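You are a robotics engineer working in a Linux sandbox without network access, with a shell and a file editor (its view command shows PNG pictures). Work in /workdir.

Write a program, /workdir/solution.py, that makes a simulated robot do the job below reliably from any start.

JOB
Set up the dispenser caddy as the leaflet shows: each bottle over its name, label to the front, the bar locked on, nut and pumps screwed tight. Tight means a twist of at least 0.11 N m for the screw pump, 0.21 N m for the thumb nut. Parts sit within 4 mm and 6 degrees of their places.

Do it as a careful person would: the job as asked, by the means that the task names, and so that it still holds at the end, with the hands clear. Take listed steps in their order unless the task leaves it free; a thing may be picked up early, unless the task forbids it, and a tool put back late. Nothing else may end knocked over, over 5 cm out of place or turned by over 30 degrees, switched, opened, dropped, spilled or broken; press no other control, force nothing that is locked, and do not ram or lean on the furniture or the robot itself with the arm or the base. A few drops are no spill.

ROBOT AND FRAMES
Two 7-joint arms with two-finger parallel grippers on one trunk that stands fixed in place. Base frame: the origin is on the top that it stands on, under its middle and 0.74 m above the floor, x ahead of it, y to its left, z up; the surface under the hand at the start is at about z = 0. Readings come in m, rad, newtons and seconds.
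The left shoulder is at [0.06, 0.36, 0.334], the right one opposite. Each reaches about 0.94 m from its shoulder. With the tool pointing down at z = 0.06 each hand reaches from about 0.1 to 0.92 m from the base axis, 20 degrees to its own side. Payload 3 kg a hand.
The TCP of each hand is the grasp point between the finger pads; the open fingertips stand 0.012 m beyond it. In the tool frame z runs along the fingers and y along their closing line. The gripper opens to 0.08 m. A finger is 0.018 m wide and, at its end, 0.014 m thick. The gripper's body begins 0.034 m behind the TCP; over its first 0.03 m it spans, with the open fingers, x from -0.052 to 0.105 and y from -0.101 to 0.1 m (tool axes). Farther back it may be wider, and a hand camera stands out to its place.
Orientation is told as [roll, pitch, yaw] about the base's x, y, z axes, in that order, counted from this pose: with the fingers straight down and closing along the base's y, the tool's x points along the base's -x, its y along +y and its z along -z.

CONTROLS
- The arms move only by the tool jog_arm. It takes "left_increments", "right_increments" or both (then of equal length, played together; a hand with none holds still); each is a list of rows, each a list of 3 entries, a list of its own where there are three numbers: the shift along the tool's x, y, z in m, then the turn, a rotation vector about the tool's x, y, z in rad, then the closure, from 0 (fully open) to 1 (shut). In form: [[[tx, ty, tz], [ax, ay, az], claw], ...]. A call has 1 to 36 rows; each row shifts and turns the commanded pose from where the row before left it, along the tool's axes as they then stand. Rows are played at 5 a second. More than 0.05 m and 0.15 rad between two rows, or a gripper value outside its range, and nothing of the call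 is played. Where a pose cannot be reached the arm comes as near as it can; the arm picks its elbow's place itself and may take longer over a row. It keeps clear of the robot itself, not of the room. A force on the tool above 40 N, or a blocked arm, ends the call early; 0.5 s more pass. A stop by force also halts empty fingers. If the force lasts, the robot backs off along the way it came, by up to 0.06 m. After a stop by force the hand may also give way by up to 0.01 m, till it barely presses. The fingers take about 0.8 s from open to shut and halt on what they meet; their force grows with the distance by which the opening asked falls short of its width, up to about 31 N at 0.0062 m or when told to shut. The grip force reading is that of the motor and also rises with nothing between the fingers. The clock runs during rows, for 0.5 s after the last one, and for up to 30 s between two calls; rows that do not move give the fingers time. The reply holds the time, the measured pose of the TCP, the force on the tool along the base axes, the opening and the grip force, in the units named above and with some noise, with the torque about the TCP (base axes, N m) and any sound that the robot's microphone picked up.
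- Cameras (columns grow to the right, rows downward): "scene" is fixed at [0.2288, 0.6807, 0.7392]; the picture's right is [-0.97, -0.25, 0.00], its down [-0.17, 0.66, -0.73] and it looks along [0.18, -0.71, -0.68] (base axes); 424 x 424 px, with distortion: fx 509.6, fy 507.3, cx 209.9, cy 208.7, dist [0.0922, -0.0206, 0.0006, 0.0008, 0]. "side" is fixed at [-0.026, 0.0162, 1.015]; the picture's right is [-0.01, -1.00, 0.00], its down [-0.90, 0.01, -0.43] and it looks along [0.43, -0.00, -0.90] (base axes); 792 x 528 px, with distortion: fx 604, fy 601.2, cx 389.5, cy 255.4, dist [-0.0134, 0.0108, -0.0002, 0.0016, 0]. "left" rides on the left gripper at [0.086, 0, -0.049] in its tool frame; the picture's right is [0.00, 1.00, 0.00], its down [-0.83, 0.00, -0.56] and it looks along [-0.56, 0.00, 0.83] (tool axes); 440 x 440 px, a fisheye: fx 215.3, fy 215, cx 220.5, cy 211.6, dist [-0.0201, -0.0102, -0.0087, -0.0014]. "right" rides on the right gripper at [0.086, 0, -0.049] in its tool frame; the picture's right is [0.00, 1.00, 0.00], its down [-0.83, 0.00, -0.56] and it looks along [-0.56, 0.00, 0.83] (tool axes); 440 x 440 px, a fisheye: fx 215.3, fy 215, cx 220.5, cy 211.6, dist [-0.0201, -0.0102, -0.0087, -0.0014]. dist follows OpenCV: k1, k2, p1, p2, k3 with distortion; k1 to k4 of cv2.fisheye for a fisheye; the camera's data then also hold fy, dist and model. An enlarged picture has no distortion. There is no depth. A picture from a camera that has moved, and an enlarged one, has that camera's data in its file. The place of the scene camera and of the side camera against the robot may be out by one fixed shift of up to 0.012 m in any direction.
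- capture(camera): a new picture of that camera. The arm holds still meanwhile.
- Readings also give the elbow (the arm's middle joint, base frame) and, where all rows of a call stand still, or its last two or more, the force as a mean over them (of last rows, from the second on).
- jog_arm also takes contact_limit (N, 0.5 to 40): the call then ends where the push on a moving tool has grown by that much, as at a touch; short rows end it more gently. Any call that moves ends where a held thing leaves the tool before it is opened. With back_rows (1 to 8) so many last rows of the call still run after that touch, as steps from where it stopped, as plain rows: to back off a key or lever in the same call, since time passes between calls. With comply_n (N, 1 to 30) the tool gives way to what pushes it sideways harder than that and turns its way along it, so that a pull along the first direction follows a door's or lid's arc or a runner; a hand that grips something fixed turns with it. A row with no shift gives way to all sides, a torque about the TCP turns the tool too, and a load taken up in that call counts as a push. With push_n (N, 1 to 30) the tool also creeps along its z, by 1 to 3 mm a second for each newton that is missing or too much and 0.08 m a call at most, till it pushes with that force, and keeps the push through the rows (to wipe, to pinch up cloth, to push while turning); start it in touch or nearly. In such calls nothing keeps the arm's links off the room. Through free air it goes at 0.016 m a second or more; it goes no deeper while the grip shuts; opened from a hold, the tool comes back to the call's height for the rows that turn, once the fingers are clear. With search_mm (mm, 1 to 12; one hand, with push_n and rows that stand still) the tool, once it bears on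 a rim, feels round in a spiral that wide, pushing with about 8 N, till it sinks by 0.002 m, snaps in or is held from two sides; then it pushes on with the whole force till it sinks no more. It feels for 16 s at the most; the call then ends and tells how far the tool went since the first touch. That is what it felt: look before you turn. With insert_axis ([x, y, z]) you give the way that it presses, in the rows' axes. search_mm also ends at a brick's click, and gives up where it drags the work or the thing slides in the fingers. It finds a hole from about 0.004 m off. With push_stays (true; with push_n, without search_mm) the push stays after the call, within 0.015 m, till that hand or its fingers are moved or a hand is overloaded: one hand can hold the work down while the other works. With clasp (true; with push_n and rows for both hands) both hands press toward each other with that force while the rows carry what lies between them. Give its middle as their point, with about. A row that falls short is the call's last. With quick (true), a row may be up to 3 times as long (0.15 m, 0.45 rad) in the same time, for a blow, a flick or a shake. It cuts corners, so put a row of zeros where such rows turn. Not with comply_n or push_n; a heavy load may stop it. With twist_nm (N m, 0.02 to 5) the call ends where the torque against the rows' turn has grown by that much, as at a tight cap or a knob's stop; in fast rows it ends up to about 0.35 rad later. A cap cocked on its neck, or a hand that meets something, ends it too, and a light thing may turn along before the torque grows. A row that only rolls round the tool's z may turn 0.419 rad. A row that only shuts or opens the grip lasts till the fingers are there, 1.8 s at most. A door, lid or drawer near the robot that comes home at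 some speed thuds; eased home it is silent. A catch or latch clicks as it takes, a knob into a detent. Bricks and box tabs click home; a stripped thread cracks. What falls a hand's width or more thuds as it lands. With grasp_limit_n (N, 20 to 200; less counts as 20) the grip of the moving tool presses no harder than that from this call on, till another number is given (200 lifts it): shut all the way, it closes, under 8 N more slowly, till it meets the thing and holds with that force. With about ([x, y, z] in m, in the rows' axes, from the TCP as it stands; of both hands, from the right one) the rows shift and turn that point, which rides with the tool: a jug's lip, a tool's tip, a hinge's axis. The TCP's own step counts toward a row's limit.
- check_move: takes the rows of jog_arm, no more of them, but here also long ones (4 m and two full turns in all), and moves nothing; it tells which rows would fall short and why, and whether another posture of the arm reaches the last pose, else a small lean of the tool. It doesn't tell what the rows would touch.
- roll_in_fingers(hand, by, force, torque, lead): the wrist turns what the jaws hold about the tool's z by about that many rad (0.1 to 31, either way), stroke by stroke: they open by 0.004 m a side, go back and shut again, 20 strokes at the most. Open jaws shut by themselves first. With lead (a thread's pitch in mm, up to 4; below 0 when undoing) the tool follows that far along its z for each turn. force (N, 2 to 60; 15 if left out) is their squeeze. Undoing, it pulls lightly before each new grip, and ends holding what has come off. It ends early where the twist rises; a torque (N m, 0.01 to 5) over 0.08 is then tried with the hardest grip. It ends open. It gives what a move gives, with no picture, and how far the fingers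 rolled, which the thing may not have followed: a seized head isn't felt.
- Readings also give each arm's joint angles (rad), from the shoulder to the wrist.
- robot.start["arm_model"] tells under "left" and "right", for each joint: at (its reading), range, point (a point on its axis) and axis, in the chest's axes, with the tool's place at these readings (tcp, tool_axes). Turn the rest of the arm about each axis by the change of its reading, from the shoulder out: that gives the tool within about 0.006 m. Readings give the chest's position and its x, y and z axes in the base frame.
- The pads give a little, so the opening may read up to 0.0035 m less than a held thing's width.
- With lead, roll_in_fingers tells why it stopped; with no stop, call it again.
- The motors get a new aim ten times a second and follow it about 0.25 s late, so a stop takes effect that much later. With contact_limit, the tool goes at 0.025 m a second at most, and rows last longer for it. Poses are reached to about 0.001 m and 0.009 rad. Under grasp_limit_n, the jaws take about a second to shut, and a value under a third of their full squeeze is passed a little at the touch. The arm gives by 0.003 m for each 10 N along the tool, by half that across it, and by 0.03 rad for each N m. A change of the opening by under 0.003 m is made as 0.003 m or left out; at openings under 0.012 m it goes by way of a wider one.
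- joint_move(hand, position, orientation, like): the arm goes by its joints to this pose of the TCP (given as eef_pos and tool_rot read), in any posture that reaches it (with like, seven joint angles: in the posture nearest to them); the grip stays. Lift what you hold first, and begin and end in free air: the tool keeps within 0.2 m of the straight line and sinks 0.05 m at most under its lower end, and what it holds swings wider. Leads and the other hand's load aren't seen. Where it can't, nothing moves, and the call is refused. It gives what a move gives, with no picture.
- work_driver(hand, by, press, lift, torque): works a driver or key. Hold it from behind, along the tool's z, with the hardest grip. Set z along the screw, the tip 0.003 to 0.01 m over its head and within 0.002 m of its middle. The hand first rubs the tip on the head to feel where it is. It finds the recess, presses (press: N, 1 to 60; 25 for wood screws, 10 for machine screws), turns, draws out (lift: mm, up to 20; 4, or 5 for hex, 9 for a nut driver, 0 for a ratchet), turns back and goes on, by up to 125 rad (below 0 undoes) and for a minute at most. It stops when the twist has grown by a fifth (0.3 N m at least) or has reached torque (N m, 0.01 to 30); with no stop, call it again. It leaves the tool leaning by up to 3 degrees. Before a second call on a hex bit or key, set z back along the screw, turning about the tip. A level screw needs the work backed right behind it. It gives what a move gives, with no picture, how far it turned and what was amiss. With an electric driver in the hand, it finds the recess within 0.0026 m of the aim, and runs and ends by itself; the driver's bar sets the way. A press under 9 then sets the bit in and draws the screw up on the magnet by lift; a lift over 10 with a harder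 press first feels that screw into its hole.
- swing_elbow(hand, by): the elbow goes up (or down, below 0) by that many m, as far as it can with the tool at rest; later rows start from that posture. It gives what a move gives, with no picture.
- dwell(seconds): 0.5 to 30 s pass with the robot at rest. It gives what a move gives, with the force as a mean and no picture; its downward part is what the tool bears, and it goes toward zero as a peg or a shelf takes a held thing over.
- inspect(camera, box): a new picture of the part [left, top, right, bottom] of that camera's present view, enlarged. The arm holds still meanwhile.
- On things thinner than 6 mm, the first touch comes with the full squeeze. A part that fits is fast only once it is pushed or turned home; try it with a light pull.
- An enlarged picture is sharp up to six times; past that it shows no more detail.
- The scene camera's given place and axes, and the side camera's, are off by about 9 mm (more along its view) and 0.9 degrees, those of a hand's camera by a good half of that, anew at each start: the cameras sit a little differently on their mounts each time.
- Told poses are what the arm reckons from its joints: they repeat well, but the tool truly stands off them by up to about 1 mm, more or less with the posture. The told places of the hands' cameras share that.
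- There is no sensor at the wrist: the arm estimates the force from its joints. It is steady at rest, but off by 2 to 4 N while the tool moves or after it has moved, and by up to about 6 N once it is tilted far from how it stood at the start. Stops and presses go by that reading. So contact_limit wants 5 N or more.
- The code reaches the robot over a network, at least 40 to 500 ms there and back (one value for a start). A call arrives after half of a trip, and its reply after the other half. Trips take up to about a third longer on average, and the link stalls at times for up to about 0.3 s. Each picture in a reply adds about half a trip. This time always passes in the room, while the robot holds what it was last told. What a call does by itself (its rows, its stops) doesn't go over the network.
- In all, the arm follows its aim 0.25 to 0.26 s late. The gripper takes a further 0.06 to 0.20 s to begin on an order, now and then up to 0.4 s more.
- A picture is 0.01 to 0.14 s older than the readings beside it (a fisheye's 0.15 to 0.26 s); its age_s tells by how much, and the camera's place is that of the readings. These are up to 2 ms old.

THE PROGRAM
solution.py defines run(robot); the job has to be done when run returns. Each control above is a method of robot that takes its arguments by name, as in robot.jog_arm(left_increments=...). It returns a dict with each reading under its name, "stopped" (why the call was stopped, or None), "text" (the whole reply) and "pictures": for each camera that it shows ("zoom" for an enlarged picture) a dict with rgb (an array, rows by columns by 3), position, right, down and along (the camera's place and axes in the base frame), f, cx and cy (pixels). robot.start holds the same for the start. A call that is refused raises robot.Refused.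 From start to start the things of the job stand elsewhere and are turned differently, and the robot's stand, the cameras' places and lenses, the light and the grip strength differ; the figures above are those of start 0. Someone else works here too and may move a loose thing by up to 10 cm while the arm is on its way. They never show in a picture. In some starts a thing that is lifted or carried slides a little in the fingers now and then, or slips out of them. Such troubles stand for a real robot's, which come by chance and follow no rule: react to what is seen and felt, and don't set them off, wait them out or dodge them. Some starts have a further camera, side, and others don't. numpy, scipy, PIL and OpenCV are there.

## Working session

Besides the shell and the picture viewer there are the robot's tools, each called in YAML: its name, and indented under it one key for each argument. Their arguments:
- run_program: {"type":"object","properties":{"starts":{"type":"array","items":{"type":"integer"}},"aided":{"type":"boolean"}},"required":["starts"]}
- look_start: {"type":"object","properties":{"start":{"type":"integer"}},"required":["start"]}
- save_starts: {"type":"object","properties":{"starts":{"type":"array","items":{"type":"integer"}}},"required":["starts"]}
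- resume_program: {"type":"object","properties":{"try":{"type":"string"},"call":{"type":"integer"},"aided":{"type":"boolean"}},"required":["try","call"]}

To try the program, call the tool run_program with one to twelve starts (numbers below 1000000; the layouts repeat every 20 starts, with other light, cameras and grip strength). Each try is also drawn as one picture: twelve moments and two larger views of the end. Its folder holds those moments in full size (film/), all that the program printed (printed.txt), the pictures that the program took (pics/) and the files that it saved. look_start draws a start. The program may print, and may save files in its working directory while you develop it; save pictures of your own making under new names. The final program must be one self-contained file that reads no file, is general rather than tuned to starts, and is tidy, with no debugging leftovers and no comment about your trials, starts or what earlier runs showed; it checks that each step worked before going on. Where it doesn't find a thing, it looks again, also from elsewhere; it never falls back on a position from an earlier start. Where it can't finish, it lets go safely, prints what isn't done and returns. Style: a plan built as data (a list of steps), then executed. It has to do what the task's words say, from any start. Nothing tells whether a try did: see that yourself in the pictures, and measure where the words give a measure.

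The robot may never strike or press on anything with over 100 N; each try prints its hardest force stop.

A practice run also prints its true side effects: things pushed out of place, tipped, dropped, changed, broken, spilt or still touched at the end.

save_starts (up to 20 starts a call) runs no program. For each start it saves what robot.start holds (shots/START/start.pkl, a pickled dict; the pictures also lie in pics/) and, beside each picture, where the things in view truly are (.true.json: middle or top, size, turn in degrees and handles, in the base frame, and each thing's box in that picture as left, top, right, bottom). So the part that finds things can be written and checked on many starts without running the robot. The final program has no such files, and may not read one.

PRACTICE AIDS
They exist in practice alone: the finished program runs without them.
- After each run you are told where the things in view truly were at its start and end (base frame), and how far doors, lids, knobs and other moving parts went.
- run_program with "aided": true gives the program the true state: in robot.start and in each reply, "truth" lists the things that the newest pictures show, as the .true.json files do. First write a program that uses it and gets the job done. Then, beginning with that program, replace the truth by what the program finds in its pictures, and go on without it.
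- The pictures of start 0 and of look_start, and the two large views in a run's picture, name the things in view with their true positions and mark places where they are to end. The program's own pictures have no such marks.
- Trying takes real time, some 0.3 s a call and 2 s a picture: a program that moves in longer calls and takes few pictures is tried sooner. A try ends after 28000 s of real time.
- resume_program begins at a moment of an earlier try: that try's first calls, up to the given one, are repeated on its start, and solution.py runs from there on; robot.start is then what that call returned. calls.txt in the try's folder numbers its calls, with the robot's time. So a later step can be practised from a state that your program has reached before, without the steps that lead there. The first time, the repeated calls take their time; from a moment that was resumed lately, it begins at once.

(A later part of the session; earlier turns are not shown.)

resume_program:
  try: "036_start36"
  call: 406
  aided: true

```text
start 36: the program ran to its end; ended at 912 s after 138 calls; force stops 0; side effects: pd bar is still touched; picture: runs/048_start36/film.png
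truly, at the start (base frame, m): dispenser caddy middle [0.376, 0.046, 0.059], turned 98.0 degrees; shampoo bottle middle [0.266, 0.395, 0.056], turned 161.0 degrees; conditioner bottle middle [0.324, 0.276, 0.056], turned -44.0 degrees; body wash bottle middle [0.446, 0.233, 0.056], turned -85.0 degrees; locking bar middle [0.226, 0.115, 0.015], turned -81.0 degrees; screw pump middle [0.374, -0.222, 0.076], turned -71.0 degrees; screw pump middle [0.404, -0.28, 0.076], turned -63.0 degrees; screw pump middle [0.472, -0.403, 0.011], turned -77.0 degrees; thumb nut middle [0.268, -0.119, 0.011], turned -107.0 degrees; pump stand middle [0.412, -0.275, 0.047], turned -63.0 degrees; leaflet middle [0.597, 0.093, 0.133], turned -86.0 degrees
truly, at the end (base frame, m): dispenser caddy middle [0.376, 0.046, 0.059], turned 98.0 degrees; shampoo bottle middle [0.39, -0.048, 0.064], turned 98.0 degrees; conditioner bottle middle [0.381, 0.021, 0.064], turned 98.0 degrees; body wash bottle middle [0.37, 0.089, 0.064], turned 98.0 degrees; locking bar middle [0.36, -0.365, 0.55], turned 90.0 degrees; screw pump middle [0.374, -0.222, 0.076], turned -71.0 degrees; screw pump middle [0.404, -0.28, 0.076], turned -63.0 degrees; screw pump middle [0.472, -0.403, 0.011], turned -77.0 degrees; thumb nut middle [0.268, -0.119, 0.011], turned -107.0 degrees
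```

```bash
cd /workdir; cut -c1-210 runs/048_start36/log.txt | grep -v "confirm\|locate"
```

```text
[  12   686   16] bar [ 323.3 -503.5   -0.4] y90 t0.1 err[ 0.3  0.5 -0.4] dy-0 T0
[  12   686   16] PINCH 0.8 right [ 6.   -3.54 16.03] fits 0.0030253427937219704
[  20   699   24]  refit bar s0.8 m0.90 o0.95 d [-0.6  0.1 -0. ] [-0.   0.   0.2] [ 322.6 -503.4   -0.4] y90 t0.1 err[-0.4  0.6 -0.4] dy0 T0
[  25   710   34] opening 0.0449 [2.  0.2 1.8] 43.0
[  30   718   46] held 0.0449 [ 323.6 -503.7   49.8] y90 t0.4 err[-1.4 -0.7 -0.2] dy-0 T0 [ 4.2  2.7 -2.3]
[  33   720   49]  refit bar s0.8 m0.96 o0.89 d [1.1 0.2 0. ] [0.1 0.1 0. ] [ 324.7 -503.5   49.8] y90 t0.3 err[-0.3 -0.5 -0.2] dy-0 T0
[  37   725   63]    > jog_arm r [0.3259, -0.498, 0.0166] [1.1, 1.5, -0.2] stopped in row 28 (right hand): CONTACT
[  37   731   63] SET bar True z -0.0 on ('table', array([ 0.32, -0.5 ,  0.  ]), np.float64(1.0))
[  53   756   82] bar [ 324.  -503.1   -0. ] y90 t0.3 err[-0.1  0.9 -0. ] dy-0 T0
[  53   756   83] PINCH 0.35 right [ 6.    1.29 16.07] fits -0.0007376358809104144
[  55   762   85] TROUBLE there is no clear way for the right arm
[  68   784  101] bar [ 323.7 -503.1   -0. ] y90 t0.3 err[-0.3  0.9 -0. ] dy-0 T0
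[  68   784  101] PINCH 0.55 right [ 6.   -1.91 15.79] fits 0.002602720387632207
[  75   795  107]  refit bar s0.8 m0.88 o0.93 d [-0.5 -0.2 -0. ] [-0.   0.  -0.1] [ 323.2 -503.2   -0. ] y90 t0.3 err[-0.8  0.8 -0. ] dy-0 T0
[  79   804  117] opening 0.0451 [1.4 0.  0.4] 42.9
[  84   812  128] held 0.0449 [ 322.8 -502.9   49.6] y90 t0.4 err[-2.2  0.1  0.6] dy-0 T6 [ 1.6 -1.1 -1.7]
[  87   814  132]  refit bar s0.8 m0.92 o0.81 d [ 1.4 -0.1  0.4] [ 0.  -0.3  0. ] [ 324.2 -503.    50. ] y90 t0.6 err[-0.8 -0.   1. ] dy-0 T6
[  91   820  143]    > jog_arm r [0.3233, -0.497, 0.0175] [3.4, 0.9, -2.0] stopped in row 26 (right hand): CONTACT
[  91   826  143] SET bar True z 1.4 on ('table', array([ 0.32, -0.5 ,  0.  ]), np.float64(1.0))
[ 106   850  160] bar [ 324.5 -502.9    1.4] y90 t0.1 err[1.5 0.1 1.4] dy-0 T0
[ 106   850  160] PINCH 0.0 right [ 6.   0.  12.5] fits 0.001565082352324507
[ 113   862  169]  refit bar s0.8 m0.84 o0.79 d [-2.2 -0.2 -0. ] [-0.  -0.  -0.1] [ 322.3 -503.1    1.4] y90 t0.1 err[-0.7 -0.1  1.4] dy-0 T0
[ 117   870  176] opening 0.0509 [ 1.1 -2.2 -2.2] 42.9
[ 122   879  185] held 0.0509 [ 322.9 -502.3   51.1] y90 t0.2 err[-0.1 -0.3  1.1] dy1 T0 [ 1.2 -0.5 -3.9]
[ 125   881  188]  refit bar s0.7 m0.94 o0.89 d [ 0.4 -0.1 -1.2] [ 0.4  0.6 -0.4] [ 323.4 -502.3   49.8] y89 t0.5 err[ 0.4 -0.3 -0.2] dy0 T0
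[ 129   886  200]    > jog_arm r [0.3218, -0.4965, 0.0139] [1.5, -1.3, -1.7] stopped in row 29 (right hand): CONTACT
[ 129   892  200] SET bar True z 0.3 on ('table', array([ 0.32, -0.5 ,  0.  ]), np.float64(1.0))
[ 132   899  209] ## done: find the things on the table
[ 138   912  222] END
```

```bash
cd /workdir && ls && wc -l src/*.py && ls dev
```

```text
__pycache__
build.sh
dev
dump.py
old
pics
runs
shots
solution.py
src
start0
v
   278 src/a_geom.py
   205 src/b_models.py
   317 src/c_vision.py
   252 src/d_find.py
   369 src/e_arm.py
   267 src/f_plan.py
   578 src/g_job.py
  2266 total
__pycache__
base.py
bench.py
bench2.py
calls.py
cls.py
col.py
col2.py
d1.py
d10.py
d11.py
d2.py
d3.py
d4.py
d5.py
d6.py
d7.py
d8.py
d9.py
dims.py
dims2.py
dims3.py
drop.py
drops.sh
e1.py
ed.py
exp.txt
exp_unstick.py
extra.py
final_v1.py
harness.py
held.pkl
heldset.py
holes.py
hooks.py
kin.py
lab1.py
lab2.py
lab3.py
lib.py
mont.py
mount14.pkl
mounts.pkl
moved.py
names.py
nudges.py
nutend.py
nutturn.py
pre1.py
pre2.py
refused.py
resume.txt
runsim.sh
show.py
sim.py
t1.py
t10.py
t11.py
t12.py
t13.py
t14.py
t15.py
t16.py
t17.py
t18.py
t19.py
t19b.py
t2.py
t20.py
t21.py
t3.py
t4.py
t5.py
t6.py
t7.py
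t8.py
t9.py
tq.py
trace.py
v
```

```bash
cd /workdir && cat src/f_plan.py
```

```text
# ---------------------------------------------------------- planning moves

SNUG = 0.0015
BACKS = (0, 0.0025, 0.005, 0.0095, 0.018, 0.025)   # how far short of a grip's spot the hand may stay


@dataclass(eq=False)
class Place:
    """Where a part can be put: a pose on another thing or, with no anchor, on the table."""
    offset: np.ndarray
    anchor: Item = None
    stops: tuple = (0.025,)     # heights above it from which the hand takes aim
    slack: float = 0.003        # how much higher the part may come to rest
    mesh: float = 0.0018        # how far apart the tries are where the part does not go in at once
    aimed: bool = True          # whether it matters just how the part sits in the fingers
    cost: float = 0.0           # how awkward it is to go on from here
    aside: float = 0.0          # how far the hand steps aside at the first stop to see past the part
    thread: float = 0.0         # how far the part is screwed down from here
    turned: float = 0.0         # the angle by which the part that sits here has been screwed in
    first_yaw: float = 0.0      # its yaw on the anchor before that

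    @property
    def pose(self):
        return self.anchor.pose @ self.offset if self.anchor else self.offset

    def entrance(self, grasp):
        return shifted(self.pose, self.stops[0] * Z) @ grasp @ frame(self.aside * Y)

    def threaded(self, pose):
        """A screw part's pose, set upright and no lower than its thread goes."""
        return standing(np.r_[pose[:2, 3], max(pose[2, 3], self.pose[2, 3] - self.thread)], heading(pose[:3, 0]))

    def holds(self, part):
        """Whether a part sits here; a screwed part may have any yaw, and may have sunk along its thread."""
        if part.pose is None or self.anchor.pose is None:
            return False
        step = step_between(self.pose, part.pose, part.pose[:3, 3])
        turn = tilt_of(part.pose) if part.sides > 4 else np.linalg.norm(step[3:])
        return np.hypot(*step[:2]) < 0.004 and -0.0035 - self.thread < step[2] < 0.0035 and turn < 0.1


def by_cost(options):
    """Those of some options, each a cost and more, that can be had at all; the cheapest first."""
    return sorted((option for option in options if option[0] < np.inf), key=lambda option: option[0])


def hand_fits(arm, pose, opening, room):
    """How much room the hand has on its way in to a pose, or out of it."""
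    return room.clearance(arm, [backed(pose, back) for back in (0, 0.012, 0.025, 0.045, STANDOFF)], opening)


def cramp(gap):
    return max(0.008 - gap, 0) / 0.006 if gap > SNUG else np.inf


def holds_on(part, pose, fineness=1):
    """For each direction from which the hand can come at a part: costs and grasps, the hand's poses in its frame."""
    up, holds = pose[2, :3], []
    level = heading(up) if abs(up[2]) < 0.98 else 0.0
    for sides in {grip.sides for grip in part.grips if fineness > 1 or grip.sides <= part.sides}:
        offers = [(0.3 * rank + 40 * back, grip.spot, back)
                  for rank, grip in enumerate(part.grips) if grip.sides == sides
                  for back in BACKS if back < 0.01 or part.shape.distance(grip.spot[None]) < 0.003 - back]
        around = level + angles(sides * fineness) if sides > 4 else angles(sides)
        for side, lean in itertools.product(around, angles(24 * fineness)):
            axes = rotation(side * Z) @ rotation(lean * Y) @ DOWN
            holds.append([(cost, backed(frame(spot, axes), back)) for cost, spot, back in offers])
    if part.pinch:
        across = rotation(turn_onto(Y, part.pinch.line))
        for side, lean in itertools.product(angles(2), heading((up @ across)[[2, 0]]) + angles(24 * fineness)):
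            grasp = frame(part.pinch.spot, across @ rotation(lean * Y) @ rotation(side * Z) @ DOWN)
            holds.append([(3, backed(grasp, back)) for back in part.pinch.backs])
    return [[(cost + 4 * abs(up @ grasp[:3, 1]), grasp) for cost, grasp in group] for group in holds
            if up @ group[0][1][:3, 2] < -0.55 and abs(up @ group[0][1][:3, 1]) < 0.6]


def cheapest_first(options, refine):
    """Refine options, each a cost and more and the cheapest first, into dearer variants; yields these in that order."""
    waiting, count = [], itertools.count()
    for option in itertools.chain(options, [(np.inf,)]):
        while waiting and waiting[0][0] <= option[0]:
            yield heapq.heappop(waiting)[2]
        if option[0] == np.inf:
            return
        for variant in refine(*option):
            if variant[0] < np.inf:
                heapq.heappush(waiting, (variant[0], next(count), variant))


def ways_out(part, room):
    """Lists of offsets along which a part comes free of its neighbours, the plainest first."""
    axis = part.pose[:3, 2]
    ways = [[(0.03 - part.shape.low[2]) * axis]] if axis[2] > 0.95 else []
    ways.append([0.04 * Z])
    for distance, direction in itertools.product((0.02, 0.045, 0.075, 0.11), [axis, -axis, *map(compass, angles(12))]):
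        slide = 0.003 * Z + distance * direction
        if slide[2] > 0:
            ways.append([0.003 * Z, slide, slide + 0.04 * Z])
    allowed = min(room.gap(part), 0) - 0.0015
    for way in ways:
        poses = along_path([shifted(part.pose, offset) for offset in [0 * Z] + way + [way[-1] + 0.1 * Z]], 0.005, 1)
        if all(room.gap(Thing(part.shape, pose)) > allowed for pose in poses):
            yield way


def ways_along(part, arms, room, reach):
    """Shifts along the table, up to some reach, that leave a part easier to take; the best first."""
    grasps = [grasp for group in holds_on(part, part.pose) for _, grasp in group[3::4]]
    grasps = grasps[::len(grasps) // 30 + 1]

    def ease(shift):
        hands = [(arm, shifted(part.pose, shift) @ grasp, part.opening(grasp)) for arm in arms for grasp in grasps]
        return sum(1 / (1 + arm.strain(hand)) for arm, hand, opening in hands if arm.strain(hand) < np.inf
                   and room.clearance(arm, [hand, backed(hand, 0.04)], opening, hopeless=0.004) > 0.004)

    allowed, present, rated = min(room.gap(part), 0.003) - 0.002, ease(0 * Z), []
    for direction in heading(part.pose[:3, 0] if abs(part.pose[2, 2]) > 0.5 else part.pose[:3, 2]) + angles(16):
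        for step in range(1, round(reach / 0.008) + 1):
            shift = 0.008 * step * compass(direction)
            moved = Thing(part.shape, shifted(part.pose, shift))
            if room.gap(moved) < allowed or not room.scene.on_table(moved.corners, 0.04).all():
                break
            if step % 5 == 0:
                rated.append(((ease(shift) - present) / (15 + step), shift))
    return [shift for merit, shift in sorted(rated, key=lambda pair: -pair[0]) if merit > 0]


def touches_on(part):
    """Poses of the hand in which its shut fingertips rest on top of a part."""
    above = [apply(part.pose, grip.spot) + 0.1 * Z for grip in part.grips if grip.width == part.grips[0].width]
    tops = [point - part.entry(point, -Z[None], 0)[0] * Z for point in above]
    for yaw, lean in itertools.product(angles(24), (0, -0.25, 0.25, -0.5, 0.5)):
        axes = rotation(yaw * Z) @ rotation(lean * Y) @ DOWN
        tip = axes @ (-0.009 * np.sign(round(axes[2, 0], 3)), 0, 0.012)
        for top in tops:
            yield frame(top - tip, axes)


def way_to_place(arm, part, grasp, start, place, room):
    """The hand's route with a part to the entrance of a place, or None where it does not fit."""
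    hand, entrance = place.pose @ grasp, place.entrance(grasp)
    gap = room.clearance(arm, between(hand, entrance, 0.015, 1), part.width(grasp))
    if min(gap, hand_fits(arm, hand, part.opening(grasp), room)) > SNUG and arm.posture(backed(hand)) is not None:
        return arm.route(start, entrance, room, part.width(grasp), Thing(part.shape, inverse(grasp)))
    return None


class Picks:
    """The ways of taking a part out of a scene that holds everything else; each arm comes with a cost."""

    def __init__(self, part, scene, arms, fineness=1):
        self.part, self.rest, self.room = part, Room(scene), Room(replace(scene, members=scene.members + [part]))
        self.holds = holds_on(part, part.pose, fineness)
        self.ways = list(itertools.islice(ways_out(part, self.rest), 5))
        hands = [part.pose @ group[0][1] for group in self.holds]
        self.starts = by_cost((cost + arm.strain(hand) + 2 * part.tried(arm, hand), arm, i)
                              for arm, cost in arms.items() for i, hand in enumerate(hands))
        self.leaving, self.in_reach = lru_cache(None)(self.leaving), lru_cache(None)(self.in_reach)

    def leaving(self, arm, i, k):
        """How cramped a hold is, and the way out with it, or None."""
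        grasp = self.holds[i][k][1]
        hand = self.part.pose @ grasp
        cost = cramp(hand_fits(arm, hand, self.part.opening(grasp), self.room))
        for way in self.ways if cost < np.inf and arm.posture(hand) is not None else ():
            poses = along_path([shifted(hand, offset) for offset in [0 * Z] + way], 0.012, 1)
            if self.rest.clearance(arm, poses, self.part.width(grasp)) > SNUG:
                return cost, way
        return np.inf, None

    def in_reach(self, arm, i, k):
        grasp = self.holds[i][k][1]
        return bool(arm.route(PARKING[arm.side], backed(self.part.pose @ grasp), self.room, self.part.opening(grasp)))

    def destinations(self, places, cost, arm, i):
        if any(self.leaving(arm, i, k)[1] for k in range(len(self.holds[i]))):
            for place in places:
                yield cost + arm.strain(place.pose @ self.holds[i][0][1]) + place.cost, arm, i, place

    def variants(self, cost, arm, i, place):
        found = []
        for k, (extra, grasp) in enumerate(self.holds[i]):
            tight, way = self.leaving(arm, i, k)
            if way:
                tight += cramp(hand_fits(arm, place.pose @ grasp, self.part.opening(grasp), self.rest))
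                found.append((cost + extra + tight, arm, i, k, way, place))
                if tight == 0:
                    break
        return by_cost(found)[:2]

    def towards(self, places):
        """Arm, grasp, way out and place for bringing the part to one of some places, the best first."""
        options = cheapest_first(cheapest_first(self.starts, partial(self.destinations, places)), self.variants)
        options = (option for option in options if self.in_reach(*option[1:4]))
        for _, arm, i, k, way, place in itertools.islice(options, 40):
            grasp = self.holds[i][k][1]
            if way_to_place(arm, self.part, grasp, shifted(self.part.pose @ grasp, way[-1]), place, self.rest):
                yield arm, grasp, way, place


def free_spots(room):
    """For each arm, the three spots of the table within easy reach that have the most room around them."""
    low = room.points[room.points[:, 2] < 0.2, :2]
    for shoulder in SHOULDERS.values():
        spots = np.array([shoulder * (1, 1, 0) + reach * compass(bearing)
                          for reach in np.arange(0.3, 0.56, 0.03) for bearing in np.arange(-1.5, 1.55, 0.1)])
        spots = spots[room.scene.on_table(spots, 0.1)]
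        merits = np.array([min(np.linalg.norm(low - spot[:2], axis=1).min(), room.wall_gap(spot[None]) - 0.06, 0.16)
                           - 0.05 * np.linalg.norm(spot[:2] - (0.35, 0.7 * shoulder[1])) for spot in spots])
        for _ in range(3):
            best = spots[merits.argmax()]
            merits -= np.linalg.norm(spots - best, axis=1) < 0.12
            yield best


def places_as_held(part, grasp, room):
    """Places on the table that keep the hand upright, however the part lies in it."""
    for spot, yaw in itertools.product(free_spots(room), angles(8)):
        pose = frame(spot, rotation(yaw * Z) @ DOWN) @ inverse(grasp)
        yield Place(shifted(pose, max(-lowest(part.shape, pose), 0.018) * Z), slack=0.02, aimed=False)


def rated_places(part, places, onward, room):
    """The places that have room for a part, each with the cost of the best of some onward holds there."""
    grasps = np.reshape([grasp for _, _, grasp in onward], (-1, 4, 4))

    def onward_cost(place):
        hands = place.pose @ grasps
        level = np.flatnonzero((np.abs(hands[:, 2, 1]) < 0.3) & (hands[:, 2, 2] < -0.55))
        for cost, i in by_cost((onward[i][0] + onward[i][1].strain(hands[i]), i) for i in level)[:6]:
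            poses = [hands[i], backed(hands[i]), shifted(backed(hands[i]), 0.05 * Z)]
            if cost < 30 and room.clearance(onward[i][1], poses, part.opening(grasps[i])) > 0.004:
                return cost
        return 30

    return [replace(place, cost=place.cost + onward_cost(place)) for place in places
            if place.anchor or np.isclose(place.pose[2, 3], REST_TOP) or room.gap(Thing(part.shape, place.pose)) > 0.03]


def final_holds(part, arms, room, leans):
    """Cost, arm and grasp of the best ways of holding a part at its goals, with a lean in some range."""
    options = [(arm.strain(goal.pose @ grasp), arm, grasp, goal.pose @ grasp) for goal in part.goals for arm in arms
               for grasp in (group[:4][-1][1] for group in holds_on(part, goal.pose))
               if leans[0] < HALF - tilt_of(grasp) < leans[1]]
    options = ((cost + cramp(hand_fits(arm, hand, part.opening(grasp), room)), arm, grasp)
               for cost, arm, grasp, hand in by_cost(options) if arm.posture(backed(hand)) is not None)
    return list(itertools.islice((option for option in options if option[0] < np.inf), 60))


def viewpoints(centre):
    """Cost, eye and the hand's poses that put its camera there with a point in view."""
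    for azimuth, slant, distance in itertools.product(angles(16), (0.5, 0.8), (0.22, 0.3, 0.4)):
        eye = centre + distance * (np.sin(slant) * compass(azimuth) + np.cos(slant) * Z)
        for dip, skew in ((0, 0), (-0.3, 0), (0.3, 0), (0, -0.6), (0, 0.6)):
            axes = rotation((azimuth + HALF + skew) * Z) @ rotation((CAMERA_SLANT - slant + dip) * Y) @ DOWN
            yield 5 * distance + abs(dip) + abs(skew), tuple(eye), frame(eye - axes @ CAMERA, axes)


def marks_on(item):
    """Points of an item that are worth seeing, with the directions that they face."""
    if item.sides == 4:
        return map(np.array, zip(*[(grid[i, j], outward) for grid, outward in label_faces(item)
                                   for i in (0, -1) for j in (0, -1)]))
    outward = np.array([compass(angle) for angle in angles(16)])
    return apply(item.pose, item.spot) + 0.012 * outward, outward
```

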